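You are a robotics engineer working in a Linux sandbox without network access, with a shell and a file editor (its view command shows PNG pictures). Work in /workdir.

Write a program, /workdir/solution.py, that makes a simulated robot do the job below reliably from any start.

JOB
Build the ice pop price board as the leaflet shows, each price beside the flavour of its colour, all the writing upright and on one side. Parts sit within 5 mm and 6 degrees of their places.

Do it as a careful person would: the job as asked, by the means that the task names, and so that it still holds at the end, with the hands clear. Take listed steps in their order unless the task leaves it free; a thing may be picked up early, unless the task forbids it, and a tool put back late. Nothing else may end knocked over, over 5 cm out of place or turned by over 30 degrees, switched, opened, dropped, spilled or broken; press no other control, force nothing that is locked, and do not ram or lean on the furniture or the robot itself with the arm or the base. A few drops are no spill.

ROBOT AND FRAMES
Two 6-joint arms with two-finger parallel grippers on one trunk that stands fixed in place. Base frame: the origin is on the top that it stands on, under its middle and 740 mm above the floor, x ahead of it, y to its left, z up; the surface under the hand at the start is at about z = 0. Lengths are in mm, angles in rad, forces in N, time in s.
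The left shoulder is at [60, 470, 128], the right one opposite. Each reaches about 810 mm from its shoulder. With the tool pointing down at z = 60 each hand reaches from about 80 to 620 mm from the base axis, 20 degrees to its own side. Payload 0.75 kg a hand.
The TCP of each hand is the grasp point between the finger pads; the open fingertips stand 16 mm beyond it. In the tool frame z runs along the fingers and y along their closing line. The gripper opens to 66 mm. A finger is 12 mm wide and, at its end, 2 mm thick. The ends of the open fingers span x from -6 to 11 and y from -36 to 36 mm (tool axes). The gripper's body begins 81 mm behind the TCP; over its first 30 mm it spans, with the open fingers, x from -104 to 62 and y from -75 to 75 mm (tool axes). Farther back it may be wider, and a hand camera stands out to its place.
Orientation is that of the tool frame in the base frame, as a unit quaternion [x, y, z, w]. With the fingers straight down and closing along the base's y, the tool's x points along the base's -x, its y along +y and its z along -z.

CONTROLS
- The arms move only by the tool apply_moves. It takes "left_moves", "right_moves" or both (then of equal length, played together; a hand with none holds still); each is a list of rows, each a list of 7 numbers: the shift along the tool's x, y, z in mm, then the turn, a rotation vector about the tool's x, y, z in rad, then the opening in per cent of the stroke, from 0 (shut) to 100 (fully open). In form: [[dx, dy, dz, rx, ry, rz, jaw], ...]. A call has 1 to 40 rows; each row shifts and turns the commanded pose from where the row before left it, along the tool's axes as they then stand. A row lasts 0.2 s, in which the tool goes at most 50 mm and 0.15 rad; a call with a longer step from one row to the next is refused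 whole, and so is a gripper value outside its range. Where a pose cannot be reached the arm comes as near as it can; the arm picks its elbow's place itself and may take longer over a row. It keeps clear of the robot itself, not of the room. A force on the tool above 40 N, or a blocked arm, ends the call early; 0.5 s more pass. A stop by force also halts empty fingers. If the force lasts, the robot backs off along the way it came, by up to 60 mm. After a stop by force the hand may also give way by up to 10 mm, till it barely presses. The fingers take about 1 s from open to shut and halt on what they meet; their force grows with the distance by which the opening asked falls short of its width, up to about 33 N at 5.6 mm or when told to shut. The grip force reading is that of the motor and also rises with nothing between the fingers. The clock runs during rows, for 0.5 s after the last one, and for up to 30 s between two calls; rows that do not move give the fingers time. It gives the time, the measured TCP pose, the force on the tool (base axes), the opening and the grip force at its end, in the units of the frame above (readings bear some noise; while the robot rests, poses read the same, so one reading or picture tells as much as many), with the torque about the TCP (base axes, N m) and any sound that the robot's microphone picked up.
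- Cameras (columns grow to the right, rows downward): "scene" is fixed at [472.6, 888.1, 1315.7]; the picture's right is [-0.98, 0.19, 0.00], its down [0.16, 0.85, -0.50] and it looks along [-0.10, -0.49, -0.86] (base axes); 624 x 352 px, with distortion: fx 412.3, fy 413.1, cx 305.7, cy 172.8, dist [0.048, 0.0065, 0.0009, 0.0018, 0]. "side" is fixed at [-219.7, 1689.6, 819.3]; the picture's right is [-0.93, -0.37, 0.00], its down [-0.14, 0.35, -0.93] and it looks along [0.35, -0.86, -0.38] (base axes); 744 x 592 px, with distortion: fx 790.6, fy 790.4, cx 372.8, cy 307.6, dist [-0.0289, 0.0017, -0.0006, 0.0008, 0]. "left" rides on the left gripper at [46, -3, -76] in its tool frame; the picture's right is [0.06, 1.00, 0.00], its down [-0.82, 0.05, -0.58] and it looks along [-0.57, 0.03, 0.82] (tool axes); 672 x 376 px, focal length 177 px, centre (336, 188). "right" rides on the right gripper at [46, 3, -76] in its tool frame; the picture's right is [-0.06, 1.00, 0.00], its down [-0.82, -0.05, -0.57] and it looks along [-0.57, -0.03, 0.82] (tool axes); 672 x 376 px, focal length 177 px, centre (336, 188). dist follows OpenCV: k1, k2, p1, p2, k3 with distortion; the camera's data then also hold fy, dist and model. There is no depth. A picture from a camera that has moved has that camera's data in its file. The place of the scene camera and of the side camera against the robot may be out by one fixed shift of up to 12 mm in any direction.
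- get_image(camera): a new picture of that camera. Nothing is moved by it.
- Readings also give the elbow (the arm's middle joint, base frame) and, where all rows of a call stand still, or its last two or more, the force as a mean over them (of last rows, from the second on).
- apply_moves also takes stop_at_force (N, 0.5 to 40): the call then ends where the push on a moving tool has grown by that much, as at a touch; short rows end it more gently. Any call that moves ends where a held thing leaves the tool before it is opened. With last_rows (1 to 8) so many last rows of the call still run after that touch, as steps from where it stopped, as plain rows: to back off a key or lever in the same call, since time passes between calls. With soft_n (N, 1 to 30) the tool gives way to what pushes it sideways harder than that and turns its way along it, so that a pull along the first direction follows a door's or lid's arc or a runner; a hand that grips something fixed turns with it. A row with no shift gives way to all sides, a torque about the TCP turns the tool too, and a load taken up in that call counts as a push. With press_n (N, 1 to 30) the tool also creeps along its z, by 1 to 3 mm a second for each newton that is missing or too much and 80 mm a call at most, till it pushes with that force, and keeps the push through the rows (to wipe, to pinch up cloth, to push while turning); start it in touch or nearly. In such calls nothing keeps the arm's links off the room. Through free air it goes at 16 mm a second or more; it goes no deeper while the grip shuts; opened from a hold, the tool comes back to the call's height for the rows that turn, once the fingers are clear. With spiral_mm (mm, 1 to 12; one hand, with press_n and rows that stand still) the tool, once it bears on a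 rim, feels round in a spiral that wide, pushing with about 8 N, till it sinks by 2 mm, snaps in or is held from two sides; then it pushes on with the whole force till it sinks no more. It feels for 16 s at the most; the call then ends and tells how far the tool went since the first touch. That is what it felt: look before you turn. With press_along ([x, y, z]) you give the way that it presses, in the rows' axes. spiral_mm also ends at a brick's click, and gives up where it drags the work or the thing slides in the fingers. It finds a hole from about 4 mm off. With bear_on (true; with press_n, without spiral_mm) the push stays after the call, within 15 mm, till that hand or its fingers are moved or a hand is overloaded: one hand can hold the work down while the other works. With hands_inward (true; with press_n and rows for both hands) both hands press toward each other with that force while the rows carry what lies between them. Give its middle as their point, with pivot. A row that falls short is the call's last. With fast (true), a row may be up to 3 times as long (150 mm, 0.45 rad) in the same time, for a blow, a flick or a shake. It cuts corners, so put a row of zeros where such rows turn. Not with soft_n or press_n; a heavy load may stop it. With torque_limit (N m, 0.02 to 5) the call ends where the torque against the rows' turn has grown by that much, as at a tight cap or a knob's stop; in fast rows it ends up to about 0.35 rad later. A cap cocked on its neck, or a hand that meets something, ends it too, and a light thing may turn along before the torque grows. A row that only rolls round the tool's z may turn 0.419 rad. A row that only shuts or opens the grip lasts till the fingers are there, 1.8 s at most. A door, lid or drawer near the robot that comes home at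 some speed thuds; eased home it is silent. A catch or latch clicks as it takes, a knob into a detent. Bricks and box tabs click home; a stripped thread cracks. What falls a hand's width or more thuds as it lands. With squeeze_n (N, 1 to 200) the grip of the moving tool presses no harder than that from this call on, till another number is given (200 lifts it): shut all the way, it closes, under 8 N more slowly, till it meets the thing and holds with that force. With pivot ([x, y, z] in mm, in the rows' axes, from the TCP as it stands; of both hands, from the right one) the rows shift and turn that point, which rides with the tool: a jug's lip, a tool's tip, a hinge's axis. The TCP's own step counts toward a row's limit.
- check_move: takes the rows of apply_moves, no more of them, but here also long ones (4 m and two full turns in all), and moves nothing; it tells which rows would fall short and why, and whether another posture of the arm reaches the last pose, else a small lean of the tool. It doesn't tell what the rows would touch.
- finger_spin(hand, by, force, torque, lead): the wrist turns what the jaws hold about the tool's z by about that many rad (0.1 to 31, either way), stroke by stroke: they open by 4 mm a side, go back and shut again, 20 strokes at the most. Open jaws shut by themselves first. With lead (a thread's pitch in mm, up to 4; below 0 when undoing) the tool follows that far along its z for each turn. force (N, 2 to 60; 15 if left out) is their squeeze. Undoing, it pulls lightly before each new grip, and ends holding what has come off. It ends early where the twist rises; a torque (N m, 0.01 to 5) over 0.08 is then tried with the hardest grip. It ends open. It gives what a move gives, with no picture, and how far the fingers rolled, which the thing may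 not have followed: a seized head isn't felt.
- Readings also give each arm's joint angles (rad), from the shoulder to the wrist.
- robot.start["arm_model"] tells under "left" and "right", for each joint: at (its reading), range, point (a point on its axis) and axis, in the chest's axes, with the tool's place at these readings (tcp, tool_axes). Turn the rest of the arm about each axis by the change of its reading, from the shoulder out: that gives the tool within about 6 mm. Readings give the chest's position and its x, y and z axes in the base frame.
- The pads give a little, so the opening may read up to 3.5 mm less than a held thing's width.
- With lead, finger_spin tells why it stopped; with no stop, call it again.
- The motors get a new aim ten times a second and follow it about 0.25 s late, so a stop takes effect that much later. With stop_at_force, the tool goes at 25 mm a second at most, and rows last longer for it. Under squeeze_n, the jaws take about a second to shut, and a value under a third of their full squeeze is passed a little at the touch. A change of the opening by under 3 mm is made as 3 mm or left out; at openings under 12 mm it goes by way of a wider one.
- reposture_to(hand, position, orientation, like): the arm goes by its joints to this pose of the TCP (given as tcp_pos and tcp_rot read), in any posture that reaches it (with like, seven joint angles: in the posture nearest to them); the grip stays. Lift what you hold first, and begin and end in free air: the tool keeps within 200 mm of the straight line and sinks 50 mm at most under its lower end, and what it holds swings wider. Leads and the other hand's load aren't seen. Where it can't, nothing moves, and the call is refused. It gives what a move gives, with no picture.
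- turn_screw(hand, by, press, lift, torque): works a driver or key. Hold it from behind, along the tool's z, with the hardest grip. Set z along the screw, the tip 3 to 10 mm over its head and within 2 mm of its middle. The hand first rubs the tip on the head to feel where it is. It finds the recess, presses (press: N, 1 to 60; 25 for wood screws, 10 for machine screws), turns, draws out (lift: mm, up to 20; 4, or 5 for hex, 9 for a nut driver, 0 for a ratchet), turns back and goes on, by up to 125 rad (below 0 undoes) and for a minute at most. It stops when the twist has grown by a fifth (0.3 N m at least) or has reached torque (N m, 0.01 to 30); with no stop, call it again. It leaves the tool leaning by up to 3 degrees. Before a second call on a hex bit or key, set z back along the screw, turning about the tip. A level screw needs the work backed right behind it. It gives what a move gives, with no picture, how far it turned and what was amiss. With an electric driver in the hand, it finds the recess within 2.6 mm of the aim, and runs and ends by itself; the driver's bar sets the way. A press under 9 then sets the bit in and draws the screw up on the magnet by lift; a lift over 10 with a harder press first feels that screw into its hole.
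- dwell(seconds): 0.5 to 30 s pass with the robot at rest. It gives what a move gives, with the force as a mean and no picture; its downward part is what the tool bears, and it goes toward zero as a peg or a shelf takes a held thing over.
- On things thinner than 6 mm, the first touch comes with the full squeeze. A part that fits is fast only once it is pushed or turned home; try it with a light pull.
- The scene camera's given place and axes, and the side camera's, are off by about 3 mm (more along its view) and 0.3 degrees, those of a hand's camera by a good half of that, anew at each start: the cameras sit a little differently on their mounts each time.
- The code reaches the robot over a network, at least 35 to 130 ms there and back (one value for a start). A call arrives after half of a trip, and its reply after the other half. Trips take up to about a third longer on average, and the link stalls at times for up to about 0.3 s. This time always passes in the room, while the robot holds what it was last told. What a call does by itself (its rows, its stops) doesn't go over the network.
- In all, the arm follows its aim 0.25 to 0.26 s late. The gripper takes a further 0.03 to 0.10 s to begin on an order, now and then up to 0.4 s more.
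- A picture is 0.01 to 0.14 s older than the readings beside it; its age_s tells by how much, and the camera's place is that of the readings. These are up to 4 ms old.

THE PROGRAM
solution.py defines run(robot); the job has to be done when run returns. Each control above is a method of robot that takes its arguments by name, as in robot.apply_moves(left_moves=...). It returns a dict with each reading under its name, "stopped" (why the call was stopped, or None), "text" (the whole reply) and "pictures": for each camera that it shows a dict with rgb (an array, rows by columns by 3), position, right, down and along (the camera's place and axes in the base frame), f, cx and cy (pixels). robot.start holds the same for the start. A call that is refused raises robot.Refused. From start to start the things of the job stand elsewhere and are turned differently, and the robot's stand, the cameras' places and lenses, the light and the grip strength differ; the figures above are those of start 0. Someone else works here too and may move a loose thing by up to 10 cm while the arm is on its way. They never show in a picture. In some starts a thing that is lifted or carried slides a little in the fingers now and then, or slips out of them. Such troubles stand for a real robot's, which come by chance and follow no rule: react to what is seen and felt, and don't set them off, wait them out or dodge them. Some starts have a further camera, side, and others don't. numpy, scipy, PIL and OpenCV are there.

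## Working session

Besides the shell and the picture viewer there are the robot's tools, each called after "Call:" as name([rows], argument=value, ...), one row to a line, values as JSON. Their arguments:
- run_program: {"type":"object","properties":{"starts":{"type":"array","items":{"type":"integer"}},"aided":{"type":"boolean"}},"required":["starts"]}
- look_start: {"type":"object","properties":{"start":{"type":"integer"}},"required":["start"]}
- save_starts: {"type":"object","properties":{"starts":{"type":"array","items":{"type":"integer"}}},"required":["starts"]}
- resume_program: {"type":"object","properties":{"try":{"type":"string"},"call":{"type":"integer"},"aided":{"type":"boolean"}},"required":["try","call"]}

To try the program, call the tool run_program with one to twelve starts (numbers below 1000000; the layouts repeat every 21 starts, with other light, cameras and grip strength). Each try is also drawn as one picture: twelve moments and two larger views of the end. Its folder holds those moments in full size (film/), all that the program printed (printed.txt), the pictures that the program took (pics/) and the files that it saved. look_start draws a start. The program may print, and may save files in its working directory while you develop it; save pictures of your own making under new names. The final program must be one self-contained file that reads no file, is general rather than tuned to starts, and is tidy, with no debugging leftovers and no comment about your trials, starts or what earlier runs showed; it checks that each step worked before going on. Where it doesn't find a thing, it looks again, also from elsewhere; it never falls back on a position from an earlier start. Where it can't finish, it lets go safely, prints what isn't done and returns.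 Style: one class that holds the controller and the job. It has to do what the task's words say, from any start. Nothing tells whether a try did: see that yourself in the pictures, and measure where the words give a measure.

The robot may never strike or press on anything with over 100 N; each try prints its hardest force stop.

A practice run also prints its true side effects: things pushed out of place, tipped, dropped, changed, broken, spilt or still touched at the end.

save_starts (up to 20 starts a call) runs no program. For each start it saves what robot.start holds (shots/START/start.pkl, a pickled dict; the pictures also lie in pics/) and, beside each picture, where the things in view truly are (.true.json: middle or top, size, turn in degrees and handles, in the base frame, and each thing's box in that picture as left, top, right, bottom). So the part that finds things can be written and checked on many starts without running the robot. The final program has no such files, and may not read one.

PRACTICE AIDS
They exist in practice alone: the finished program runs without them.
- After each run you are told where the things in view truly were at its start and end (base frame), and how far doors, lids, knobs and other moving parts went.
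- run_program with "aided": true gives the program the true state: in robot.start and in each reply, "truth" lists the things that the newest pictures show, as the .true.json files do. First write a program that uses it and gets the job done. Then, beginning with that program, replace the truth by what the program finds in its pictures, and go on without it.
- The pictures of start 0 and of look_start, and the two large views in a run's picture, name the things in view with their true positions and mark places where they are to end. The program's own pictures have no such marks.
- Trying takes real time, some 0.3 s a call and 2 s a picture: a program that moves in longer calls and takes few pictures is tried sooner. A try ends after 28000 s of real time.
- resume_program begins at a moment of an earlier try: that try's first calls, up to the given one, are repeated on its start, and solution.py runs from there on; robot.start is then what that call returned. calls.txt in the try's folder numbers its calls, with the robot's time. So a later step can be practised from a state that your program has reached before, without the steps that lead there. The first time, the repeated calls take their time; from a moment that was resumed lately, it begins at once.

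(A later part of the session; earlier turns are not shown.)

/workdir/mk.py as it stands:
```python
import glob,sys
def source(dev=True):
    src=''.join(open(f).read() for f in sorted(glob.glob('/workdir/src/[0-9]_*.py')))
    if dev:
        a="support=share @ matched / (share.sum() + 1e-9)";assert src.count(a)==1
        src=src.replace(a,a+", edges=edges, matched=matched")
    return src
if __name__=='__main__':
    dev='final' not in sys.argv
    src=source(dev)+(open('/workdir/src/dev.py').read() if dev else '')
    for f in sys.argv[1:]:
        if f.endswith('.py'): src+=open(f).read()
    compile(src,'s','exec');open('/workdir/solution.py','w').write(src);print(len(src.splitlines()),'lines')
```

```bash
cd /workdir && ls runs/039_start116; grep -rn "farther" runs/039_start116/*.txt | cut -c1-300; cat src/dev.py
```

```text
calls.txt
film
film.png
log.txt
moves.pkl
o023.jpg
o024.jpg
o025.jpg
o026.jpg
o027.jpg
o028.jpg
o029.jpg
o030.jpg
o031.jpg
o032.jpg
o033.jpg
o034.jpg
o035.jpg
o036.jpg
o037.jpg
o038.jpg
o039.jpg
o040.jpg
o041.jpg
o042.jpg
o043.jpg
o044.jpg
o045.jpg
o046.jpg
o047.jpg
o048.jpg
o049.jpg
o050.jpg
o051.jpg
o052.jpg
o055.jpg
o056.jpg
o057.jpg
o058.jpg
o059.jpg
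o060.jpg
o061.jpg
o062.jpg
o063.jpg
o064.jpg
o065.jpg
o066.jpg
o067.jpg
o068.jpg
o069.jpg
o070.jpg
o071.jpg
o072.jpg
o073.jpg
o074.jpg
o075.jpg
o076.jpg
o077.jpg
o078.jpg
o079.jpg
o080.jpg
o081.jpg
o082.jpg
o083.jpg
o084.jpg
o085.jpg
o086.jpg
o087.jpg
o088.jpg
o089.jpg
o090.jpg
o091.jpg
o092.jpg
o093.jpg
o094.jpg
o095.jpg
o096.jpg
o097.jpg
o098.jpg
o099.jpg
o100.jpg
o101.jpg
o102.jpg
o103.jpg
o104.jpg
o105.jpg
o106.jpg
o107.jpg
o108.jpg
o109.jpg
o110.jpg
o111.jpg
o112.jpg
o113.jpg
o114.jpg
o115.jpg
o116.jpg
o117.jpg
o118.jpg
o119.jpg
o120.jpg
o121.jpg
o122.jpg
o123.jpg
o124.jpg
o125.jpg
o126.jpg
o127.jpg
o128.jpg
o129.jpg
o130.jpg
o131.jpg
o132.jpg
o133.jpg
o134.jpg
o135.jpg
o136.jpg
o137.jpg
o138.jpg
o139.jpg
o140.jpg
o141.jpg
o142.jpg
o143.jpg
o144.jpg
o145.jpg
o146.jpg
o147.jpg
o148.jpg
o149.jpg
o150.jpg
o151.jpg
o152.jpg
o155.jpg
o156.jpg
o157.jpg
o158.jpg
o159.jpg
o160.jpg
o161.jpg
o162.jpg
o163.jpg
o164.jpg
o165.jpg
o166.jpg
o167.jpg
o168.jpg
o169.jpg
o170.jpg
o171.jpg
o172.jpg
o173.jpg
o174.jpg
o175.jpg
o176.jpg
o177.jpg
o178.jpg
o179.jpg
o180.jpg
o181.jpg
o182.jpg
o183.jpg
o184.jpg
o185.jpg
o186.jpg
o187.jpg
o188.jpg
o189.jpg
o190.jpg
o191.jpg
o192.jpg
o193.jpg
o194.jpg
o195.jpg
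o196.jpg
o197.jpg
o198.jpg
o199.jpg
o200.jpg
o201.jpg
o202.jpg
o203.jpg
o204.jpg
o205.jpg
o206.jpg
o207.jpg
o208.jpg
o209.jpg
o210.jpg
o211.jpg
o212.jpg
o213.jpg
o214.jpg
o215.jpg
o216.jpg
o217.jpg
o218.jpg
o219.jpg
o220.jpg
o221.jpg
o222.jpg
o223.jpg
o224.jpg
o225.jpg
o226.jpg
o227.jpg
o228.jpg
o229.jpg
o230.jpg
o231.jpg
o232.jpg
o233.jpg
pics
printed.txt
r052.pkl
r152.pkl
s023.pkl
s024.pkl
s025.pkl
s026.pkl
s027.pkl
s028.pkl
s029.pkl
s030.pkl
s031.pkl
s032.pkl
s033.pkl
s034.pkl
s035.pkl
s036.pkl
s037.pkl
s038.pkl
s039.pkl
s040.pkl
s041.pkl
s042.pkl
s043.pkl
s044.pkl
s045.pkl
s046.pkl
s047.pkl
s048.pkl
s049.pkl
s050.pkl
s051.pkl
s052.pkl
s055.pkl
s056.pkl
s057.pkl
s058.pkl
s059.pkl
s060.pkl
s061.pkl
s062.pkl
s063.pkl
s064.pkl
s065.pkl
s066.pkl
s067.pkl
s068.pkl
s069.pkl
s070.pkl
s071.pkl
s072.pkl
s073.pkl
s074.pkl
s075.pkl
s076.pkl
s077.pkl
s078.pkl
s079.pkl
s080.pkl
s081.pkl
s082.pkl
s083.pkl
s084.pkl
s085.pkl
s086.pkl
s087.pkl
s088.pkl
s089.pkl
s090.pkl
s091.pkl
s092.pkl
s093.pkl
s094.pkl
s095.pkl
s096.pkl
s097.pkl
s098.pkl
s099.pkl
s100.pkl
s101.pkl
s102.pkl
s103.pkl
s104.pkl
s105.pkl
s106.pkl
s107.pkl
s108.pkl
s109.pkl
s110.pkl
s111.pkl
s112.pkl
s113.pkl
s114.pkl
s115.pkl
s116.pkl
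s117.pkl
s118.pkl
s119.pkl
s120.pkl
s121.pkl
s122.pkl
s123.pkl
s124.pkl
s125.pkl
s126.pkl
s127.pkl
s128.pkl
s129.pkl
s130.pkl
s131.pkl
s132.pkl
s133.pkl
s134.pkl
s135.pkl
s136.pkl
s137.pkl
s138.pkl
s139.pkl
s140.pkl
s141.pkl
s142.pkl
s143.pkl
s144.pkl
s145.pkl
s146.pkl
s147.pkl
s148.pkl
s149.pkl
s150.pkl
s151.pkl
s152.pkl
s155.pkl
s156.pkl
s157.pkl
s158.pkl
s159.pkl
s160.pkl
s161.pkl
s162.pkl
s163.pkl
s164.pkl
s165.pkl
s166.pkl
s167.pkl
s168.pkl
s169.pkl
s170.pkl
s171.pkl
s172.pkl
s173.pkl
s174.pkl
s175.pkl
s176.pkl
s177.pkl
s178.pkl
s179.pkl
s180.pkl
s181.pkl
s182.pkl
s183.pkl
s184.pkl
s185.pkl
s186.pkl
s187.pkl
s188.pkl
s189.pkl
s190.pkl
s191.pkl
s192.pkl
s193.pkl
s194.pkl
s195.pkl
s196.pkl
s197.pkl
s198.pkl
s199.pkl
s200.pkl
s201.pkl
s202.pkl
s203.pkl
s204.pkl
s205.pkl
s206.pkl
s207.pkl
s208.pkl
s209.pkl
s210.pkl
s211.pkl
s212.pkl
s213.pkl
s214.pkl
s215.pkl
s216.pkl
s217.pkl
s218.pkl
s219.pkl
s220.pkl
s221.pkl
s222.pkl
s223.pkl
s224.pkl
s225.pkl
s226.pkl
s227.pkl
s228.pkl
s229.pkl
s230.pkl
s231.pkl
s232.pkl
s233.pkl
solution.py
runs/039_start116/printed.txt:2:row 1 steps farther than a row can; nothing moved


# ======== development logging
import pickle, time, os, traceback
LOG = open('log.txt', 'w', buffering=1)
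def f1(v, n=1): return ' '.join('%.*f' % (n, x) for x in np.ravel(v))
def tw(P): e = twist(P); return f1(e[:3]) + ' | ' + f1(np.degrees(e[3:]))
class Wrap:
    def __init__(s, r): s.r = r; s.start = r.start; s.Refused = r.Refused; s.n = 0; s.t = 0; s.last = r.start; s.truth = None
    def __getattr__(s, k):
        def call(**a):
            s.n += 1; o = getattr(s.r, k)(**a); s.t = o.get('time', s.t)
            if 'left_tcp_pos' in o: s.last = o
            if o.get('stopped') or o.get('heard'): LOG.write('   !! call %d %s %s\n' % (s.n, o.get('stopped'), o.get('heard')))
            for key in o:
                if 'reach' in key or 'short' in key: LOG.write('   !! call %d %s %s\n' % (s.n, key[:24], o[key]))
            if 'truth' in o: s.truth = o['truth']
            if k == 'get_image': s.rgb = o['pictures'][a['camera']]['rgb']
            return o
        return call
class Dev(PriceBoard):
    depth = 0; npic = 0; fits = None
    def log(s, *a): LOG.write('%5.0f c%d %s%s\n' % (s.robot.t, s.robot.n, ' ' * s.depth, ' '.join(map(str, a))))
    def picture(s, hand):
        v = super().picture(hand); s.npic += 1; v.n = s.npic; v.rgb = s.robot.rgb; return v
    def match(s, view, thing, doubt=0):
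        f = super().match(view, thing, doubt)
        if f is not None and s.fits is not None: s.fits.append((thing, f))
        return f
    def state(s):
        ix = lambda t: None if t is None else [x.name for x in s.things].index(t.name)
        return dict(cov=s.covariance.astype(np.float32), arms={h: {**vars(a), 'load': ix(a.load), 'errors': a.errors.copy()} for h, a in s.arms.items()},
                    things=[{**vars(t), 'base': ix(t.base), 'faces': dict(t.faces)} for t in s.things], posts=[ix(p) for p in s.posts])
    def observe(s, hand):
        s.fits = []; before = s.state(); v = super().observe(hand); fits, s.fits = s.fits, None
        im = cv2.resize(v.rgb, None, fx=2, fy=2, interpolation=cv2.INTER_CUBIC)
        for t, f in fits:
            for u, m, o in zip(f.edges.pixels, f.matched, f.edges.outline):
                cv2.circle(im, tuple(np.rint(((u + .5) * 2 - .5) * 16).astype(int)), 12, ((0, 255, 255) if f.good else (255, 160, 0)) if m else (255, 0, 0) if o else (128, 0, 255), -1, cv2.LINE_AA, 4)
        cv2.imwrite('o%03d.jpg' % v.n, im[..., ::-1], [1, 88])
        if KEEP: pickle.dump(dict(state=before, hand=hand, q=v.q, gap=v.gap, png=cv2.imencode('.png', v.rgb)[1], focal=v.focal, centre=v.centre), open('s%03d.pkl' % v.n, 'wb'))
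        short = lambda t: ''.join(w[0] for w in t.name.split()) if ' ' in t.name else t.name[:4]
        s.log('pic', v.n, hand, 'ok', sum(f.good for t, f in fits), 'bad', *['%s:%.2f/%.0f/%.0f' % (short(t), f.support, f.size, f.change @ np.linalg.solve(f.prior, f.change)) for t, f in fits if not f.good],
              *['HELD %.2f/%.0f d %s' % (f.support, f.size, tw(from_twist(f.change))) for t, f in fits if t.holder])
        return v
    def follow(s, hand, path, slack=0.002, free=True):
        a = s.arms[hand]; rec = dict(hand=hand, q0=a.q.copy(), aim0=a.aim.copy(), path=np.array(path), lag=a.lag.copy(), free=free, load=a.load and a.load.kind, slack=slack)
        ok = super().follow(hand, path, slack, free); MOVES.append({**rec, 'q': a.q.copy(), 'aim': a.aim.copy()})
        if len(path) < 12 or not free:
            T = true_links(hand, path[-1], s.arms[hand].errors)[2]; N = s.tool(hand); e = s.foot.pose[:3, :3].T @ (N[:3, 3] - T[:3, 3]) if s.foot.pose is not None else [0]
            s.log('  mv', hand[0], len(path), 'z %.0f miss' % N[2, 3], f1(e), '| %.1f' % np.degrees(norm(twist(inv(T) @ N)[3:])), 'F', f1(s.robot.last[hand + '_contact_force'], 0))
        return ok
    def check_grip(s, thing, observer=None):
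        super().check_grip(thing, observer); a = s.arms[thing.holder]
        s.log('grip', tw(inv(a.grasp.tool) @ inv(thing.pose)), 'gap %.1f' % a.gap, 'to goal', tw(inv(s.goal(thing, s.height(thing))) @ s.pose(thing)), 'h %.1f' % s.height(thing))
    def height(s, thing): return s.pose(thing)[2, 3] - s.goal(thing)[2, 3]
    def lag_behind(s, thing, pose):
        r = super().lag_behind(thing, pose); s.log('DIP', thing.name, '%.1f' % r); return r
    def is_seated(s, thing):
        thing.pose is None or s.log('SEAT', thing.name, tw(inv(s.foot.pose @ s.seat_of(thing)) @ thing.pose)); return super().is_seated(thing)
    def orient(s, thing):
        super().orient(thing); s.log('faces', thing.name, {k: (round(float(v[0]), 2), round(float(ink(v[1])), 3)) for k, v in thing.faces.items()}, thing.oriented, thing.writing and -1 in thing.faces and 'like %.2f %.2f ref %.2f' % (likeness(thing.faces[-1][1], thing.writing[1]), likeness(thing.faces[-1][1][::-1, ::-1], thing.writing[1]), thing.writing[0]))
    def recognise(s, views, thing, searched, area=TABLE_AREA):
        if KEEP: pickle.dump(dict(state=s.state(), thing=thing.name, area=area, views=[dict(hand=v.hand, q=v.q, gap=v.gap, png=cv2.imencode('.png', v.rgb)[1], focal=v.focal, centre=v.centre) for v in views], truth=s.robot.truth), open('r%03d.pkl' % s.npic, 'wb'))
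        ok = super().recognise(views, thing, searched, area)
        if ok:
            c = moved(thing.pose, (BULK[thing.kind].min((0, 1)) + BULK[thing.kind].max((0, 1))) / 2); s.log('FOUND', thing.name, f1(c), 'x', f1(thing.pose[:3, 0], 2), 'z', f1(thing.pose[:3, 2], 2))
            if s.robot.truth: s.log('TRUE', min((t for t in s.robot.truth if 'centre' in t), key=lambda t: norm(t['centre'] - c)))
        return ok
    def guesses(s, views, thing, area=TABLE_AREA):
        g = super().guesses(views, thing, area); s.log('guess', thing.name, *['%.2f%s(%s)' % (c, '~' * l, f1(moved(P, marks(thing.kind)).mean(0), 0)) for c, P, l in g[:3]]); return g
    def plan(s, thing):
        t0 = time.process_time(); p = super().plan(thing); s.log('plan %.1f' % p[0], p[1], p[3] and p[3].func.__name__, 'cpu %.0f' % (time.process_time() - t0)); return p
    def turn_frame(s, thing, turn):
        s.log('turn', thing.name, f1(np.diag(turn)[:3], 0)); super().turn_frame(thing, turn)
def traced(name):
    inner = getattr(Dev, name)
    def f(s, *a, **k):
        s.log(name.upper(), *[getattr(x, 'name', x if isinstance(x, str) else tw(x.tool) + ' lean %.0f open %.0f' % (x.lean, x.opening) if isinstance(x, np.record) else '') for x in a]); s.depth += 1
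        try: return inner(s, *a, **k)
        except RuntimeError as e: s.log('TROUBLE', e); raise
        finally: s.depth -= 1
    setattr(Dev, name, f)
for n in 'install pick insert set_down seek survey_table let_go withdraw hand_over push_home put_aside drag_clear inspect recognise locate'.split(): traced(n)
KEEP = True; MOVES = []
def run(robot):
    b = Dev(Wrap(robot)); t0 = time.process_time()
    try: b.build()
    except Exception: print(traceback.format_exc()[-700:])
    pickle.dump(MOVES, open('moves.pkl', 'wb')); b.log('END cpu %.0f' % (time.process_time() - t0), 'pics', b.npic)
```

```bash
cd /workdir && cat runs/039_start116/printed.txt | cut -c1-300 | head -20; grep -n -i "refus\|farther" runs/039_start116/calls.txt | cut -c1-300; grep -n "TROUBLE\|!!\|INSTALL" runs/039_start116/log.txt | cut -c1-220; head -5 runs/039_start116/calls.txt | cut -c1-300
```

```text
the post 1 has slipped out of the right hand
row 1 steps farther than a row can; nothing moved
the pink slat has slipped out of the right hand
the headboard doesn't go in
The price board is built.
93:  227 c101 INSTALL post 1
103:   !! call 111 stopped in row 6 (right hand): the held thing left the tool; the commanded pose is now the measured one None
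104:  250 c111   TROUBLE the post 1 has slipped out of the right hand
150:  353 c156 INSTALL post 2
183:  410 c186 INSTALL post 3
247:  481 c241 INSTALL green slat
281:  531 c270 INSTALL green tile
308:   !! call 290 None thud
313:  569 c293 INSTALL brown slat
360:  652 c334 INSTALL brown tile
389:  696 c358 INSTALL yellow slat
418:  749 c382 INSTALL yellow tile
449:  790 c406 INSTALL pink slat
475:   !! call 431 stopped in row 7 (right hand): the held thing left the tool; the commanded pose is now the measured one None
476:  846 c431   TROUBLE the pink slat has slipped out of the right hand
527:  947 c476 INSTALL pink tile
558:  991 c501 INSTALL white slat
605: 1068 c543 INSTALL white tile
642: 1112 c571 INSTALL headboard
730: 1220 c640   TROUBLE the headboard doesn't go in
1 0.8 s reposture_to
2 1.6 s reposture_to
3 4.4 s apply_moves
4 6.8 s apply_moves
5 9.2 s apply_moves
```

```bash
cd /workdir && sed -n 100,250p runs/039_start116/log.txt | grep -v " pic \| mv " | cut -c1-200; cat src/8_job.py
```

```text
   !! call 111 stopped in row 6 (right hand): the held thing left the tool; the commanded pose is now the measured one None
  250 c111   TROUBLE the post 1 has slipped out of the right hand
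  250 c111  WITHDRAW
  250 c111  LOCATE post 1
  250 c111   SEEK post 1
  278 c120    RECOGNISE  post 1  
  278 c120     guess post 1 0.90(428 -99 103)
  292 c124     guess post 1 0.89(427 -98 103)
  298 c126     FOUND post 1 427.3 -98.3 110.8 x -0.03 1.00 -0.00 z -0.00 0.00 1.00
  298 c126  SEAT post 1 397.1 15.9 -2.6 | -0.0 0.1 83.0
  298 c126  plan 0.3 right None cpu 1
  298 c126  PICK right post 1 0.0 0.0 138.0 | 178.5 -0.0 23.5 lean 0 open 40
  319 c135  INSERT post 1
  333 c140   grip 0.9 0.2 0.1 | 0.4 -1.9 0.0 gap 22.9 to goal 10.5 0.0 -0.0 | -0.4 -3.8 -0.2 h 52.2
  335 c143   grip 0.8 0.2 0.2 | 0.4 -2.0 0.1 gap 22.9 to goal 1.5 0.0 -0.0 | 0.2 -0.8 0.2 h 39.4
  342 c151   grip 1.1 0.2 -0.1 | 0.5 -2.0 0.0 gap 22.9 to goal 0.5 0.2 -0.0 | 0.1 -0.3 0.1 h 16.6
  342 c151   DIP post 1 -0.3
  342 c151   DIP post 1 -0.3
  344 c152   LET_GO post 1  
  353 c156  SEAT post 1 0.5 0.5 0.3 | -0.1 0.3 -0.0
  353 c156 INSTALL post 2
  353 c156  SEAT post 2 231.4 86.9 -2.6 | 0.0 0.1 82.2
  353 c156  plan 1.2 right None cpu 0
  353 c156  PICK right post 2 0.0 0.0 138.0 | 173.9 -0.0 46.6 lean 0 open 40
  371 c164  INSERT post 2
  389 c170   grip -1.2 0.1 3.2 | 0.5 0.0 0.1 gap 22.9 to goal -2.1 -1.8 0.0 | -0.4 -0.7 -0.8 h 56.4
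  391 c173   grip -1.1 0.1 2.9 | 0.5 -0.0 0.2 gap 22.9 to goal 0.4 -1.5 0.0 | -0.4 -0.1 -0.0 h 37.2
  398 c181   grip -1.3 0.1 3.0 | 0.4 0.3 0.2 gap 22.9 to goal 0.1 0.4 -0.0 | -0.0 0.1 0.3 h 18.1
  398 c181   DIP post 2 1.1
  398 c181   DIP post 2 1.1
  400 c182   LET_GO post 2  
  410 c186  SEAT post 2 0.1 -0.2 0.6 | 0.3 0.0 -0.1
  410 c186 INSTALL post 3
  410 c186  SEAT post 3 154.2 154.9 -2.9 | -0.0 0.2 82.1
  410 c186  plan 2.6 left None cpu 0
  410 c186  PICK left post 3 0.0 0.0 138.0 | 100.8 100.8 -41.8 lean 0 open 42
  423 c193  INSERT post 3
  431 c198   grip -4.3 0.1 0.5 | -0.3 -7.1 -0.3 gap 25.0 to goal -1.7 23.6 -0.0 | 7.5 -0.2 -0.3 h 49.5
  432 c203   grip -8.0 0.2 -5.1 | -0.9 -22.9 -0.9 gap 25.0 to goal 2.5 34.7 -0.0 | 15.2 -0.3 -0.8 h 44.4
  432 c204  WITHDRAW
  435 c205  SEAT post 3 -137.9 155.8 13.5 | -88.9 -78.8 51.9
  435 c205  plan 15.5 left f cpu 2
  435 c205  HAND_OVER post 3 0.0 0.0 65.0 | -100.8 100.8 41.8 lean 0 open 42 
  446 c212   grip -11.3 0.4 -16.2 | -0.9 -20.9 -0.6 gap 25.0 to goal -47.7 170.5 0.0 | 4.1 66.7 -28.6 h 64.8
  448 c215   grip -10.9 0.4 -16.5 | -1.0 -21.3 -0.4 gap 25.0 to goal -47.6 171.3 0.0 | 4.5 66.9 -28.8 h 65.5
  456 c223   grip -0.6 0.1 -0.5 | -0.2 -0.8 0.0 gap 25.0 to goal -47.0 171.1 0.0 | 3.6 67.2 -28.5 h 66.3
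  456 c223  plan 0.0 right None cpu 0
  456 c223  INSERT post 3
  465 c228   grip -1.6 0.1 -1.6 | 0.1 -0.2 0.2 gap 25.0 to goal -0.1 -0.5 0.0 | 0.2 0.0 0.3 h 52.5
  467 c231   grip -1.4 0.1 -1.9 | 0.4 -0.7 0.4 gap 25.0 to goal -0.4 2.1 -0.0 | -0.2 -0.4 0.6 h 39.4
  471 c236   grip -1.4 0.1 -1.6 | 0.4 -0.8 0.4 gap 25.0 to goal -0.3 -0.3 0.0 | 0.1 -0.1 0.3 h 18.4
  471 c236   DIP post 3 1.4
  471 c236   DIP post 3 1.4
  473 c237   LET_GO post 3  
  481 c241  SEAT post 3 0.1 0.0 1.2 | -0.1 -0.1 -0.2
  481 c241 INSTALL green slat
  481 c241  SEAT green slat 174.4 255.9 -40.3 | -0.0 -0.0 -102.2
  481 c241  faces green slat {1: (0.68, 0.005), -1: (0.9, 0.149)} True None
  481 c241  plan 3.1 right None cpu 3
    # ------------------------------------------------------------ the board

    def seat_of(self, thing):
        """The thing's place in the frame of the foot."""
        if thing.kind == "post":
            return frame((SOCKETS[self.posts.index(thing)], 0, FOOT_TOP))
        if thing.kind == "headboard":
            return frame((0, 0, FOOT_TOP + POST_TOP))
        middle = np.mean(SOCKETS[:2] if thing.kind == "slat" else SOCKETS[1:])
        return frame((middle, 0, FOOT_TOP + ROW_HEIGHT * ROWS.index(thing.colour)))

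    def levels(self, thing):
        """Heights above its place: the highest at which the thing may be let go, and that of the first touch."""
        if thing.kind in ENTRY:
            return 0, ENTRY[thing.kind]
        below = ROW_HEIGHT * ROWS.index(thing.colour)
        return max(0, POST_TOP - 34 - below), PIN_TOP - below

    def goal(self, thing, height=0):
        """The thing's pose at this height above its place, lined up with the posts that take it."""
        pose = raised(self.foot.pose @ self.seat_of(thing), height)
        if thing.kind == "post":
            return pose
        posts = {"slat": self.posts[:2], "tile": self.posts[1:], "headboard": self.posts[::2]}[thing.kind]
        level = min(self.seat_of(thing)[2, 3] - FOOT_TOP + height, POST_TOP)
        first, last = (moved(post.pose, level * Z) for post in posts)
        along = unit((last - first) * (1, 1, 0))
        return from_axes(along, np.cross(Z, along), Z, np.r_[(first + last)[:2] / 2, pose[2, 3]])

    def way_in(self, thing, end):
        """Poses from above the thing's place to where it is well in. A slat or tile has little play, so it comes
        tilted: this end (-1 or 1) goes into its groove and presses that post aside, then the other end comes down."""
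        entry = self.levels(thing)[1]
        if thing.kind in ENTRY:
            return np.array([self.goal(thing, height) for height in entry + np.array(STRAIGHT_ENTRY)])
        corner = end * SHAPES[thing.kind][0, :, 0].max()
        return np.array([self.goal(thing, entry + height) @ frame((corner + end * shift) * X, lift / 2 / corner * Y)
                         @ frame(-corner * X) for height, shift, lift in TILTED_ENTRY])

    def lag_behind(self, thing, pose):
        """How far the thing is above this pose, at the corner of its underside where that is most."""
        underside = marks(thing.kind)[:4]
        return (moved(self.pose(thing), underside) - moved(pose, underside))[:, 2].max()

    def enter(self, thing, ends, observer):
        """Lowers the held thing until it is well in, trying with each of these ends first in turn. A post that lands on
        the rim of its socket is aimed to the other side next time."""
        hand, width, offset = thing.holder, self.arms[thing.holder].grasp.width, np.zeros(3)

        def tools(end):
            return frame(offset) @ self.tool_for(thing, self.way_in(thing, end))

        for end in np.resize(ends, 6 if thing.kind == "post" else 4):
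            deepest = self.tool_for(thing, self.goal(thing)) if thing.kind in ENTRY else tools(end)[-1]
            if self.room(hand, self.joints(hand, deepest[None]), self.obstacles(), gap=width)[1, 0] < -1.5:
                raise RuntimeError(f"the {thing.name} lies askew in the fingers")
            self.glide(hand, tools(end)[1])
            self.check_grip(thing, observer)
            self.settle(hand, tools(end)[2], 1.0, 5)
            self.glide(hand, tools(end)[3:], step=5 if thing.kind == "post" else 7, free=False)
            self.check_grip(thing, observer)
            inside = self.way_in(thing, end)[-1]
            if thing is self.headboard and self.lag_behind(thing, inside) >= 11:
                self.follow(hand, self.joints(hand, frame(SPIRAL) @ tools(end)[-1]), free=False)
                self.check_grip(thing, observer)
            if 7 <= self.lag_behind(thing, inside) < 11:
                # The joints' friction alone may hold the hand this high.
                self.glide(hand, raised(tools(end)[-1], -7), free=False)
                self.check_grip(thing, observer)
            if self.lag_behind(thing, inside) < 7:
                return
            if thing.kind == "post":
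                miss = (moved(self.pose(thing), -TENON * Z) - self.goal(thing)[:3, 3]) * (1, 1, 0)
                offset = np.clip(offset - unit(miss) * np.clip(0.6 * norm(miss), 1.8, 3), -3.5, 3.5)
            self.rise(hand, 24 if thing.kind == "post" else 36)
        raise RuntimeError(f"the {thing.name} doesn't go in")

    def insert(self, thing):
        hand, grasp = thing.holder, self.arms[thing.holder].grasp
        release, entry = self.levels(thing)
        if self.place_strain(hand, thing, self.holds(hand, thing)).argmin():
            self.turn_frame(thing, HALF_TURN)

        def lowest(obstacles):
            """The deepest pose of the tool from which it can let the thing go."""
            heights = np.linspace(release, 0, int(release / 4) + 1)
            poses = self.tool_for(thing, np.array([self.goal(thing, height) for height in heights]))
            q = self.joints(hand, poses)
            clear = (self.room(hand, q, obstacles, gap=grasp.width + 14).min(0) > 5) & (spare(q) > 0)
            return poses[max(0, np.cumprod(clear).sum() - 1)]

        self.attempt = hand, self.tool_for(thing, self.goal(thing))
        tools = {end: self.tool_for(thing, self.way_in(thing, end)) for end in (-1, 1)}
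        costs = {end: self.strain(hand, tools[end][:4], 0, [0], self.obstacles(), grasp.width).max() for end in tools}
        ends = sorted(costs, key=lambda end: costs[end] + end * np.sign(self.seat_of(thing)[0, 3]) * -0.5)
        ends = ends[:1 + int(np.isfinite(costs[ends[1]]))]
        swept = np.array([lowest(self.obstacles())] + [tools[end][2] for end in ends])
        swept = np.concatenate(self.body(hand, self.joints(hand, swept)))
        self.travel(hand, tools[ends[0]][0], keep_off=swept)
        underside = marks(thing.kind)[:4]
        points = np.vstack([moved(self.goal(thing, height), underside) for height in (entry - 10, entry + 20)])
        self.set_opening(OTHER[hand], STROKE)
        subjects = [thing, self.foot] + [post for post in self.posts if post.base is self.foot]
        observer = self.face_toward(points, subjects, np.outer((-1, 1), self.foot.pose[:3, 1]),
                                    max(140, 0.75 * np.ptp(underside)), swept)
        self.loosen(self.foot, doubt_of((0.5, 0.5, 0), (0, 0, 0.003)))
        self.check_grip(thing, observer)
        if self.foot.misses > 1:
            raise RuntimeError("the foot doesn't show where it was")
        if hangs_by_tips(thing) and not self.failures:
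            raise RuntimeError(f"the {thing.name} has slid to the fingertips")
        self.enter(thing, ends, observer)
        if thing.kind in ENTRY:
            self.glide(hand, self.tool_for(thing, self.goal(thing, -6)), step=7, free=False)
        else:
            self.glide(hand, lowest(np.concatenate([self.obstacles(), self.other_arm(hand)])), free=False)
        thing.base, thing.seat = self.foot, self.seat_of(thing)
        self.let_go(thing, self.goal(thing), DROPPED_DOUBT)

    def is_seated(self, thing):
        if thing.pose is None or thing.holder or self.foot.pose is None:
            return False
        turns = (np.eye(4), HALF_TURN)[:1 + (thing.kind == "post" or not thing.oriented)]
        misses = twist(inv(self.foot.pose @ self.seat_of(thing)) @ thing.pose @ np.array(turns))
        return ((norm(misses[:, :3], axis=1) < 4.5) & (norm(misses[:, 3:], axis=1) < np.radians(5.5))).any()

    def is_grooved(self, thing):
        """Whether the thing is a slat or tile that is down between its posts, at whatever height and tilt."""
        if thing.kind not in ("slat", "tile") or thing.holder or thing.pose is None or self.foot.pose is None:
            return False
        place, middle = self.foot.pose @ self.seat_of(thing), moved(thing.pose, ROW_HEIGHT / 2 * Z)
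        return (abs(place[:3, 1] @ thing.pose[:3, 1]) > 0.95 and norm(middle[:2] - place[:2, 3]) < 15
                and place[2, 3] < middle[2] < FOOT_TOP + POST_TOP - 8)

    def loosen_posts(self):
        """Allows for the posts in the foot to have been pressed apart, or to have come upright again."""
        for post in self.posts:
            if post.base is self.foot and post.pose is not None:
                self.loosen(post, doubt_of(0, 0.025 * Y))

    def push_home(self, thing):
        """Presses the high end of a slat or tile that is stuck between its posts down with the shut fingers. Tells
        whether a hand could get there."""
        place = self.goal(thing)
        stuck = inv(place) @ thing.pose
        tilt, middle = np.arctan(stuck[2, 0] / stuck[0, 0]), ROW_HEIGHT / 2 * Z
        length = SHAPES[thing.kind][0, :, 0].max()
        tips = [moved(frame(middle + share * (moved(stuck, middle) - middle), -share * tilt * Y),
                      middle + (np.sign(tilt) * (length - 7), 0, gap))
                for share, gap in ((1, 10), (1, 0), (0.5, 0), (0, 2))]
        heading, lean, roll = self.random.uniform((-0.5, -1.4, -np.pi), (0.5, 1.4, np.pi), (1500, 3)).T[..., None]
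        turns = frame(turn=heading * Z) @ frame(turn=lean * X) @ DOWN @ frame(-11 * Z, roll * Z)
        tools = place @ frame(np.clip(tips, (14 - length, -3, 0), (length - 14, 3, PIN_TOP)))[:, None] @ turns
        costs = {hand: abs(abs(lean[:, 0]) - 0.9) for hand in self.free_hands()}
        for hand, stage in product(costs, tools[::-1]):
            costs[hand] = self.strain(hand, stage, costs[hand], (0, APPROACH), self.obstacles([thing]), 0,
                                      -stage[:, :3, 2])
        hand = min(costs, key=lambda hand: costs[hand].min())
        if np.isinf(costs[hand].min()):
            return False
        tools = tools[:, costs[hand].argmin()]
        self.attempt = hand, tools[-1]
        self.set_opening(hand, 0)
        self.travel(hand, tools[0] @ frame(-APPROACH * Z),
                    keep_off=np.concatenate(self.body(hand, self.joints(hand, tools))))
        self.observe(hand)
        self.glide(hand, tools[0] @ frame(-25 * Z))
        self.settle(hand, tools[0] @ frame(-25 * Z), 2, 3)
        self.glide(hand, tools, step=5, free=False)
        thing.base, thing.seat = self.foot, self.seat_of(thing)
        self.believe(thing, self.foot.pose @ thing.seat, DROPPED_DOUBT)
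        self.loosen_posts()
        self.rise(hand, APPROACH, -tools[0, :3, 2])
        self.set_opening(hand, STROKE)
        return True

    def strays(self):
        """The things on the table that have lately not shown where they were."""
        return [thing for thing in self.things
                if thing.misses and thing.pose is not None and not thing.holder and thing.base is None]

    def withdraw(self):
        """Takes both hands clear of each other and of what is on the table."""
        for hand in self.free_hands():
            if self.room(hand, self.arms[hand].q[None], self.other_arm(hand))[1, 0] < 15:
                self.set_opening(hand, max(self.arms[hand].opening, self.arms[hand].gap + 10))
                self.rise(hand, HANDOVER_WAY, -self.tool(hand)[:3, 2])
        for hand, arm in self.arms.items():
            for _ in range(7):
                if self.room(hand, arm.q[None], np.concatenate([self.obstacles(), self.unknown()]))[1, 0] < 15:
                    self.rise(hand, 30)

    def install(self, thing):
        """Puts the thing in its place, starting over from wherever it is when a step fails."""
        self.failures = []
        for attempt in range(8):
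            self.attempt = None
            try:
                if attempt:
                    self.withdraw()
                    self.loosen_posts()
                for other in self.strays():
                    if other is not thing and other.misses > (0 if attempt else 1):
                        self.locate(other)
                if not thing.holder and (thing.pose is None or thing.misses):
                    self.locate(thing)
                if not self.is_seated(thing):
                    if not (self.is_grooved(thing) and self.push_home(thing)):
                        self.fetch(thing)
                        self.insert(thing)
                    if not (self.examine(thing) and self.is_seated(thing)):
                        thing.misses += 1
                        raise RuntimeError(f"the {thing.name} doesn't show in its place")
                thing.base, thing.seat = self.foot, self.seat_of(thing)
                return
            except (RuntimeError, self.robot.Refused) as trouble:
                print(trouble)
                self.failures.append(self.attempt)
        raise RuntimeError(f"the {thing.name} can't be put in its place")

    def direct_cost(self, thing, without=()):
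        return self.plan_direct(thing, {hand: self.holds(hand, thing, without) for hand in HANDS})[0]

    def assign_posts(self):
        """Orders the posts so that each is within easy reach of a hand that serves its socket."""
        costs, posts = np.zeros((3, 3)), self.posts
        for shift in range(3):
            self.posts = posts[-shift:] + posts[:-shift]
            for socket, post in enumerate(self.posts):
                costs[(socket - shift) % 3, socket] = min(self.direct_cost(post, without=posts), 99)
        easiest = min(permutations(range(3)), key=lambda order: norm(costs[order, range(3)]))
        self.posts = [posts[index] for index in easiest]

    def prepare(self):
        """Finds all the things and the side on which each bears its writing."""
        for hand in HANDS:
            self.synchronise(hand)
        for _ in range(3):
            if self.clutter is UNSURVEYED:
                self.survey_table()
        if self.foot.pose is None:
            raise RuntimeError("the foot is nowhere to be seen")
        self.locate(self.block)
        for thing in self.pieces + [self.headboard]:
            self.locate(thing)
            self.orient(thing)
        self.assign_posts()

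    def assemble(self):
        self.prepare()
        for _ in self.posts:
            waiting = [post for post in self.posts if post.base is not self.foot]
            self.install(min(waiting, key=lambda post: 0 if post.pose is None else self.direct_cost(post)))
        for thing in self.pieces + [self.headboard]:
            self.install(thing)
        self.inspect()

    def inspect(self):
        """Measures the whole board once more from its front, and from nearby what then seems out of place."""
        parts = self.riders(self.foot)
        for thing in parts:
            self.loosen(thing, doubt_of(1, 0.01))
        for x in SOCKETS[::2]:
            self.look_at(moved(self.foot.pose, x / 2 * X + solid(70, 0, (FOOT_TOP, FOOT_TOP + POST_TOP + 40))), parts,
                         -self.foot.pose[:3, 1], 190)
        for thing in parts:
            if not self.is_seated(thing):
                self.believe(thing, self.foot.pose @ thing.seat, doubt_of(2, 0.03))
                if not self.examine(thing):
                    self.forget(thing)

    def clear_hands(self):
        """Sets down what the hands still hold and takes them away from the board."""
        self.withdraw()
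        for arm in self.arms.values():
            if arm.load:
                self.put_aside(arm.load)
        self.park_all()

    def build(self):
        for step in (self.assemble, self.clear_hands, self.clear_hands):
            try:
                step()
            except (RuntimeError, self.robot.Refused) as trouble:
                print(trouble)
        undone = [thing.name for thing in self.posts + self.pieces + [self.headboard] if not self.is_seated(thing)]
        print("Not in place: " + ", ".join(undone) if undone else "The price board is built.")


def run(robot):
    PriceBoard(robot).build()
```

```bash
cd /workdir && diff -rq src src_038; python mk.py final && awk 'length>120' solution.py | wc -l && grep -n "open(\|pickle\|import " solution.py && python -m pyflakes solution.py 2>&1 | head; cp solution.py final_040.py
```

```text
2111 lines
0
7:from functools import cache, partial
8:from itertools import islice, permutations, product
9:from types import SimpleNamespace
11:import cv2
12:import numpy as np
13:from numpy.linalg import inv, norm
14:from scipy.linalg import block_diag
15:from scipy.ndimage import grey_dilation
16:from scipy.spatial.transform import Rotation
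python3.13: No module named pyflakes
```

Call:
run_program(starts=[120,121,125,126,127,128])

```text
start 120: the program ran to its end; ended at 1166 s after 569 calls; force stops 0; side effects: none; picture: runs/040_start120/film.png
truly, at the start (base frame, mm): price board foot middle [333.0, -141.0, 20.0], turned 101.0 degrees; grooved post middle [513.0, 32.0, 110.0], turned -93.0 degrees; grooved post middle [510.0, -38.0, 110.0], turned -93.0 degrees; grooved post middle [507.0, -108.0, 110.0], turned -93.0 degrees; coconut slat middle [360.0, 240.0, 16.0], turned -90.0 degrees; white price tile middle [101.0, -279.0, 16.0], turned -27.0 degrees; strawberry slat middle [488.0, 236.0, 16.0], turned 129.0 degrees; pink price tile middle [174.0, 11.0, 16.0], turned -112.0 degrees; mango slat middle [308.0, 153.0, 16.0], turned -83.0 degrees; yellow price tile middle [100.0, -157.0, 16.0], turned 93.0 degrees; chocolate slat middle [433.0, 117.0, 16.0], turned 1.0 degrees; brown price tile middle [481.0, -206.0, 16.0], turned -5.0 degrees; lime slat middle [209.0, 345.0, 16.0], turned 175.0 degrees; green price tile middle [410.0, -535.0, 16.0], turned -47.0 degrees; headboard middle [497.0, -421.0, 39.0], turned 169.0 degrees; post block middle [510.0, -38.0, 19.0], turned -93.0 degrees
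truly, at the end (base frame, mm): price board foot middle [333.0, -141.0, 20.0], turned 101.0 degrees; grooved post middle [309.0, -12.0, 113.0], turned -79.0 degrees; grooved post middle [325.0, -97.0, 113.0], turned -79.0 degrees; grooved post middle [357.0, -270.0, 113.0], turned -79.0 degrees; coconut slat middle [342.0, -185.0, 184.0], turned 101.0 degrees; white price tile middle [317.0, -53.0, 184.0], turned 101.0 degrees; strawberry slat middle [342.0, -184.0, 152.0], turned 101.0 degrees; pink price tile middle [317.0, -54.0, 152.0], turned 101.0 degrees; mango slat middle [341.0, -184.0, 120.0], turned 100.0 degrees; yellow price tile middle [317.0, -55.0, 120.0], turned 101.0 degrees; chocolate slat middle [342.0, -184.0, 88.0], turned 101.0 degrees; brown price tile middle [317.0, -53.0, 88.0], turned 101.0 degrees; lime slat middle [341.0, -183.0, 56.0], turned 101.0 degrees; green price tile middle [317.0, -54.0, 56.0], turned 101.0 degrees; headboard middle [333.0, -141.0, 241.0], turned 101.0 degrees
no free way for the right arm
the pink slat doesn't show where it was
The price board is built.

start 121: the program ran to its end; ended at 1027 s after 548 calls; force stops 0; side effects: none; picture: runs/040_start121/film.png
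truly, at the start (base frame, mm): price board foot middle [303.0, -130.0, 20.0], turned -90.0 degrees; grooved post middle [465.0, -79.0, 110.0], turned -71.0 degrees; grooved post middle [488.0, -145.0, 110.0], turned -71.0 degrees; grooved post middle [511.0, -211.0, 110.0], turned -71.0 degrees; coconut slat middle [340.0, 195.0, 16.0], turned -97.0 degrees; white price tile middle [166.0, -608.0, 16.0], turned -128.0 degrees; strawberry slat middle [509.0, 138.0, 16.0], turned 113.0 degrees; pink price tile middle [110.0, -154.0, 16.0], turned -86.0 degrees; mango slat middle [142.0, 145.0, 16.0], turned -67.0 degrees; yellow price tile middle [674.0, -276.0, 16.0], turned -22.0 degrees; chocolate slat middle [420.0, 74.0, 16.0], turned -87.0 degrees; brown price tile middle [268.0, -416.0, 16.0], turned -118.0 degrees; lime slat middle [264.0, 208.0, 16.0], turned -100.0 degrees; green price tile middle [330.0, -513.0, 16.0], turned 82.0 degrees; headboard middle [404.0, -589.0, 39.0], turned 91.0 degrees; post block middle [488.0, -145.0, 19.0], turned -71.0 degrees
truly, at the end (base frame, mm): price board foot middle [225.0, -170.0, 20.0], turned -87.0 degrees; grooved post middle [218.0, -39.0, 113.0], turned -87.0 degrees; grooved post middle [232.0, -301.0, 113.0], turned -87.0 degrees; grooved post middle [227.0, -214.0, 113.0], turned 93.0 degrees; coconut slat middle [223.0, -125.0, 184.0], turned -87.0 degrees; white price tile middle [229.0, -256.0, 184.0], turned -87.0 degrees; strawberry slat middle [222.0, -127.0, 152.0], turned -87.0 degrees; pink price tile middle [229.0, -257.0, 152.0], turned -87.0 degrees; mango slat middle [222.0, -126.0, 120.0], turned -87.0 degrees; yellow price tile middle [229.0, -257.0, 120.0], turned -87.0 degrees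; chocolate slat middle [223.0, -126.0, 88.0], turned -87.0 degrees; brown price tile middle [229.0, -257.0, 88.0], turned -87.0 degrees; lime slat middle [223.0, -126.0, 56.0], turned -87.0 degrees; green price tile middle [230.0, -258.0, 56.0], turned -87.0 degrees; headboard middle [225.0, -170.0, 241.0], turned -87.0 degrees
the headboard has slipped out of the right hand
The price board is built.

start 125: the program ran to its end; ended at 1253 s after 642 calls; force stops 0; side effects: none; picture: runs/040_start125/film.png
truly, at the start (base frame, mm): price board foot middle [294.0, -13.0, 20.0], turned -90.0 degrees; grooved post middle [422.0, 85.0, 110.0], turned -87.0 degrees; grooved post middle [425.0, 15.0, 110.0], turned -87.0 degrees; grooved post middle [428.0, -55.0, 110.0], turned -87.0 degrees; coconut slat middle [273.0, 305.0, 16.0], turned -94.0 degrees; white price tile middle [152.0, -288.0, 16.0], turned 20.0 degrees; strawberry slat middle [493.0, 410.0, 16.0], turned 83.0 degrees; pink price tile middle [142.0, -103.0, 16.0], turned -77.0 degrees; mango slat middle [319.0, 480.0, 16.0], turned 61.0 degrees; yellow price tile middle [66.0, -94.0, 16.0], turned 2.0 degrees; chocolate slat middle [465.0, 165.0, 16.0], turned -5.0 degrees; brown price tile middle [422.0, -307.0, 16.0], turned 118.0 degrees; lime slat middle [95.0, 219.0, 16.0], turned -66.0 degrees; green price tile middle [58.0, -171.0, 16.0], turned 160.0 degrees; headboard middle [522.0, -329.0, 39.0], turned 76.0 degrees; post block middle [425.0, 15.0, 19.0], turned -87.0 degrees
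truly, at the end (base frame, mm): price board foot middle [294.0, -13.0, 20.0], turned -90.0 degrees; grooved post middle [293.0, 118.0, 113.0], turned -89.0 degrees; grooved post middle [295.0, -58.0, 113.0], turned -90.0 degrees; grooved post middle [296.0, -144.0, 113.0], turned -90.0 degrees; coconut slat middle [294.0, 30.0, 184.0], turned -90.0 degrees; white price tile middle [295.0, -100.0, 184.0], turned -90.0 degrees; strawberry slat middle [293.0, 30.0, 152.0], turned -90.0 degrees; pink price tile middle [295.0, -100.0, 152.0], turned -90.0 degrees; mango slat middle [294.0, 31.0, 120.0], turned -89.0 degrees; yellow price tile middle [295.0, -102.0, 120.0], turned -90.0 degrees; chocolate slat middle [294.0, 29.0, 88.0], turned -89.0 degrees; brown price tile middle [295.0, -101.0, 88.0], turned -90.0 degrees; lime slat middle [294.0, 29.0, 56.0], turned -89.0 degrees; green price tile middle [295.0, -101.0, 56.0], turned -90.0 degrees; headboard middle [294.0, -13.0, 241.0], turned -89.0 degrees
the green tile has slipped out of the right hand
the white slat has slipped out of the left hand
the headboard has slipped out of the right hand
the headboard has slipped out of the right hand
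The price board is built.

start 126: the program ran to its end; ended at 1016 s after 553 calls; force stops 0; side effects: none; picture: runs/040_start126/film.png
truly, at the start (base frame, mm): price board foot middle [321.0, 64.0, 20.0], turned -90.0 degrees; grooved post middle [486.0, 122.0, 110.0], turned -82.0 degrees; grooved post middle [496.0, 53.0, 110.0], turned -82.0 degrees; grooved post middle [506.0, -16.0, 110.0], turned -82.0 degrees; coconut slat middle [336.0, 335.0, 16.0], turned -84.0 degrees; white price tile middle [238.0, -347.0, 16.0], turned -115.0 degrees; strawberry slat middle [480.0, 329.0, 16.0], turned 74.0 degrees; pink price tile middle [74.0, -193.0, 16.0], turned 162.0 degrees; mango slat middle [46.0, 194.0, 16.0], turned 102.0 degrees; yellow price tile middle [395.0, -281.0, 16.0], turned 60.0 degrees; chocolate slat middle [407.0, 383.0, 16.0], turned 86.0 degrees; brown price tile middle [529.0, -168.0, 16.0], turned -41.0 degrees; lime slat middle [173.0, 257.0, 16.0], turned -137.0 degrees; green price tile middle [154.0, -251.0, 16.0], turned 20.0 degrees; headboard middle [328.0, -143.0, 39.0], turned 180.0 degrees; post block middle [496.0, 53.0, 19.0], turned -82.0 degrees
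truly, at the end (base frame, mm): price board foot middle [321.0, 64.0, 20.0], turned -90.0 degrees; grooved post middle [321.0, 19.0, 113.0], turned -90.0 degrees; grooved post middle [322.0, 195.0, 113.0], turned -91.0 degrees; grooved post middle [320.0, -67.0, 113.0], turned -90.0 degrees; coconut slat middle [321.0, 106.0, 184.0], turned -90.0 degrees; white price tile middle [321.0, -24.0, 184.0], turned -90.0 degrees; strawberry slat middle [321.0, 107.0, 152.0], turned -90.0 degrees; pink price tile middle [320.0, -24.0, 152.0], turned -90.0 degrees; mango slat middle [321.0, 107.0, 120.0], turned -90.0 degrees; yellow price tile middle [321.0, -25.0, 120.0], turned -91.0 degrees; chocolate slat middle [322.0, 107.0, 88.0], turned -90.0 degrees; brown price tile middle [321.0, -25.0, 88.0], turned -90.0 degrees; lime slat middle [322.0, 108.0, 56.0], turned -90.0 degrees; green price tile middle [321.0, -25.0, 56.0], turned -91.0 degrees; headboard middle [321.0, 64.0, 241.0], turned -90.0 degrees
something keeps the left hand off the post 2
the pink slat has slipped out of the left hand
The price board is built.

start 127: the program ran to its end; ended at 979 s after 492 calls; force stops 0; side effects: none; picture: runs/040_start127/film.png
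truly, at the start (base frame, mm): price board foot middle [300.0, 42.0, 20.0], turned -90.0 degrees; grooved post middle [526.0, 102.0, 110.0], turned -115.0 degrees; grooved post middle [496.0, 39.0, 110.0], turned -115.0 degrees; grooved post middle [466.0, -24.0, 110.0], turned -115.0 degrees; coconut slat middle [306.0, 372.0, 16.0], turned -81.0 degrees; white price tile middle [306.0, -348.0, 16.0], turned 99.0 degrees; strawberry slat middle [477.0, 292.0, 16.0], turned -92.0 degrees; pink price tile middle [95.0, -204.0, 16.0], turned 101.0 degrees; mango slat middle [230.0, 392.0, 16.0], turned 89.0 degrees; yellow price tile middle [572.0, -329.0, 16.0], turned 109.0 degrees; chocolate slat middle [397.0, 322.0, 16.0], turned 95.0 degrees; brown price tile middle [172.0, -150.0, 16.0], turned 85.0 degrees; lime slat middle [63.0, 135.0, 16.0], turned 77.0 degrees; green price tile middle [363.0, -234.0, 16.0], turned -153.0 degrees; headboard middle [454.0, -275.0, 39.0], turned -87.0 degrees; post block middle [496.0, 39.0, 19.0], turned -115.0 degrees
truly, at the end (base frame, mm): price board foot middle [300.0, 42.0, 20.0], turned -90.0 degrees; grooved post middle [300.0, -3.0, 113.0], turned -89.0 degrees; grooved post middle [300.0, 173.0, 113.0], turned -90.0 degrees; grooved post middle [299.0, -89.0, 113.0], turned -90.0 degrees; coconut slat middle [299.0, 86.0, 184.0], turned -90.0 degrees; white price tile middle [300.0, -46.0, 184.0], turned -90.0 degrees; strawberry slat middle [299.0, 86.0, 152.0], turned -90.0 degrees; pink price tile middle [299.0, -46.0, 152.0], turned -91.0 degrees; mango slat middle [300.0, 86.0, 120.0], turned -90.0 degrees; yellow price tile middle [299.0, -46.0, 120.0], turned -91.0 degrees; chocolate slat middle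 [300.0, 86.0, 88.0], turned -90.0 degrees; brown price tile middle [300.0, -46.0, 88.0], turned -90.0 degrees; lime slat middle [300.0, 84.0, 56.0], turned -90.0 degrees; green price tile middle [300.0, -47.0, 56.0], turned -90.0 degrees; headboard middle [299.0, 42.0, 241.0], turned -90.0 degrees
The price board is built.

start 128: the program ran to its end; ended at 957 s after 504 calls; force stops 0; side effects: none; picture: runs/040_start128/film.png
truly, at the start (base frame, mm): price board foot middle [328.0, 35.0, 20.0], turned -82.0 degrees; grooved post middle [551.0, 51.0, 110.0], turned -119.0 degrees; grooved post middle [517.0, -10.0, 110.0], turned -119.0 degrees; grooved post middle [484.0, -71.0, 110.0], turned -119.0 degrees; coconut slat middle [340.0, 442.0, 16.0], turned -87.0 degrees; white price tile middle [424.0, -238.0, 16.0], turned -118.0 degrees; strawberry slat middle [526.0, 290.0, 16.0], turned -97.0 degrees; pink price tile middle [158.0, -113.0, 16.0], turned 122.0 degrees; mango slat middle [87.0, 165.0, 16.0], turned 87.0 degrees; yellow price tile middle [524.0, -264.0, 16.0], turned -28.0 degrees; chocolate slat middle [447.0, 333.0, 16.0], turned -82.0 degrees; brown price tile middle [57.0, -241.0, 16.0], turned 97.0 degrees; lime slat middle [217.0, 306.0, 16.0], turned -116.0 degrees; green price tile middle [305.0, -215.0, 16.0], turned -162.0 degrees; headboard middle [338.0, -422.0, 39.0], turned -11.0 degrees; post block middle [517.0, -10.0, 19.0], turned -119.0 degrees
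truly, at the end (base frame, mm): price board foot middle [328.0, 35.0, 20.0], turned -82.0 degrees; grooved post middle [309.0, 164.0, 113.0], turned -81.0 degrees; grooved post middle [347.0, -95.0, 113.0], turned -82.0 degrees; grooved post middle [335.0, -10.0, 113.0], turned -82.0 degrees; coconut slat middle [322.0, 77.0, 184.0], turned -81.0 degrees; white price tile middle [342.0, -54.0, 184.0], turned -82.0 degrees; strawberry slat middle [321.0, 77.0, 152.0], turned -81.0 degrees; pink price tile middle [342.0, -53.0, 152.0], turned -82.0 degrees; mango slat middle [322.0, 76.0, 120.0], turned -82.0 degrees; yellow price tile middle [341.0, -54.0, 120.0], turned -82.0 degrees; chocolate slat middle [322.0, 76.0, 88.0], turned -82.0 degrees; brown price tile middle [342.0, -54.0, 88.0], turned -81.0 degrees; lime slat middle [322.0, 76.0, 56.0], turned -81.0 degrees; green price tile middle [341.0, -53.0, 56.0], turned -82.0 degrees; headboard middle [328.0, 34.0, 241.0], turned -81.0 degrees
The price board is built.
```

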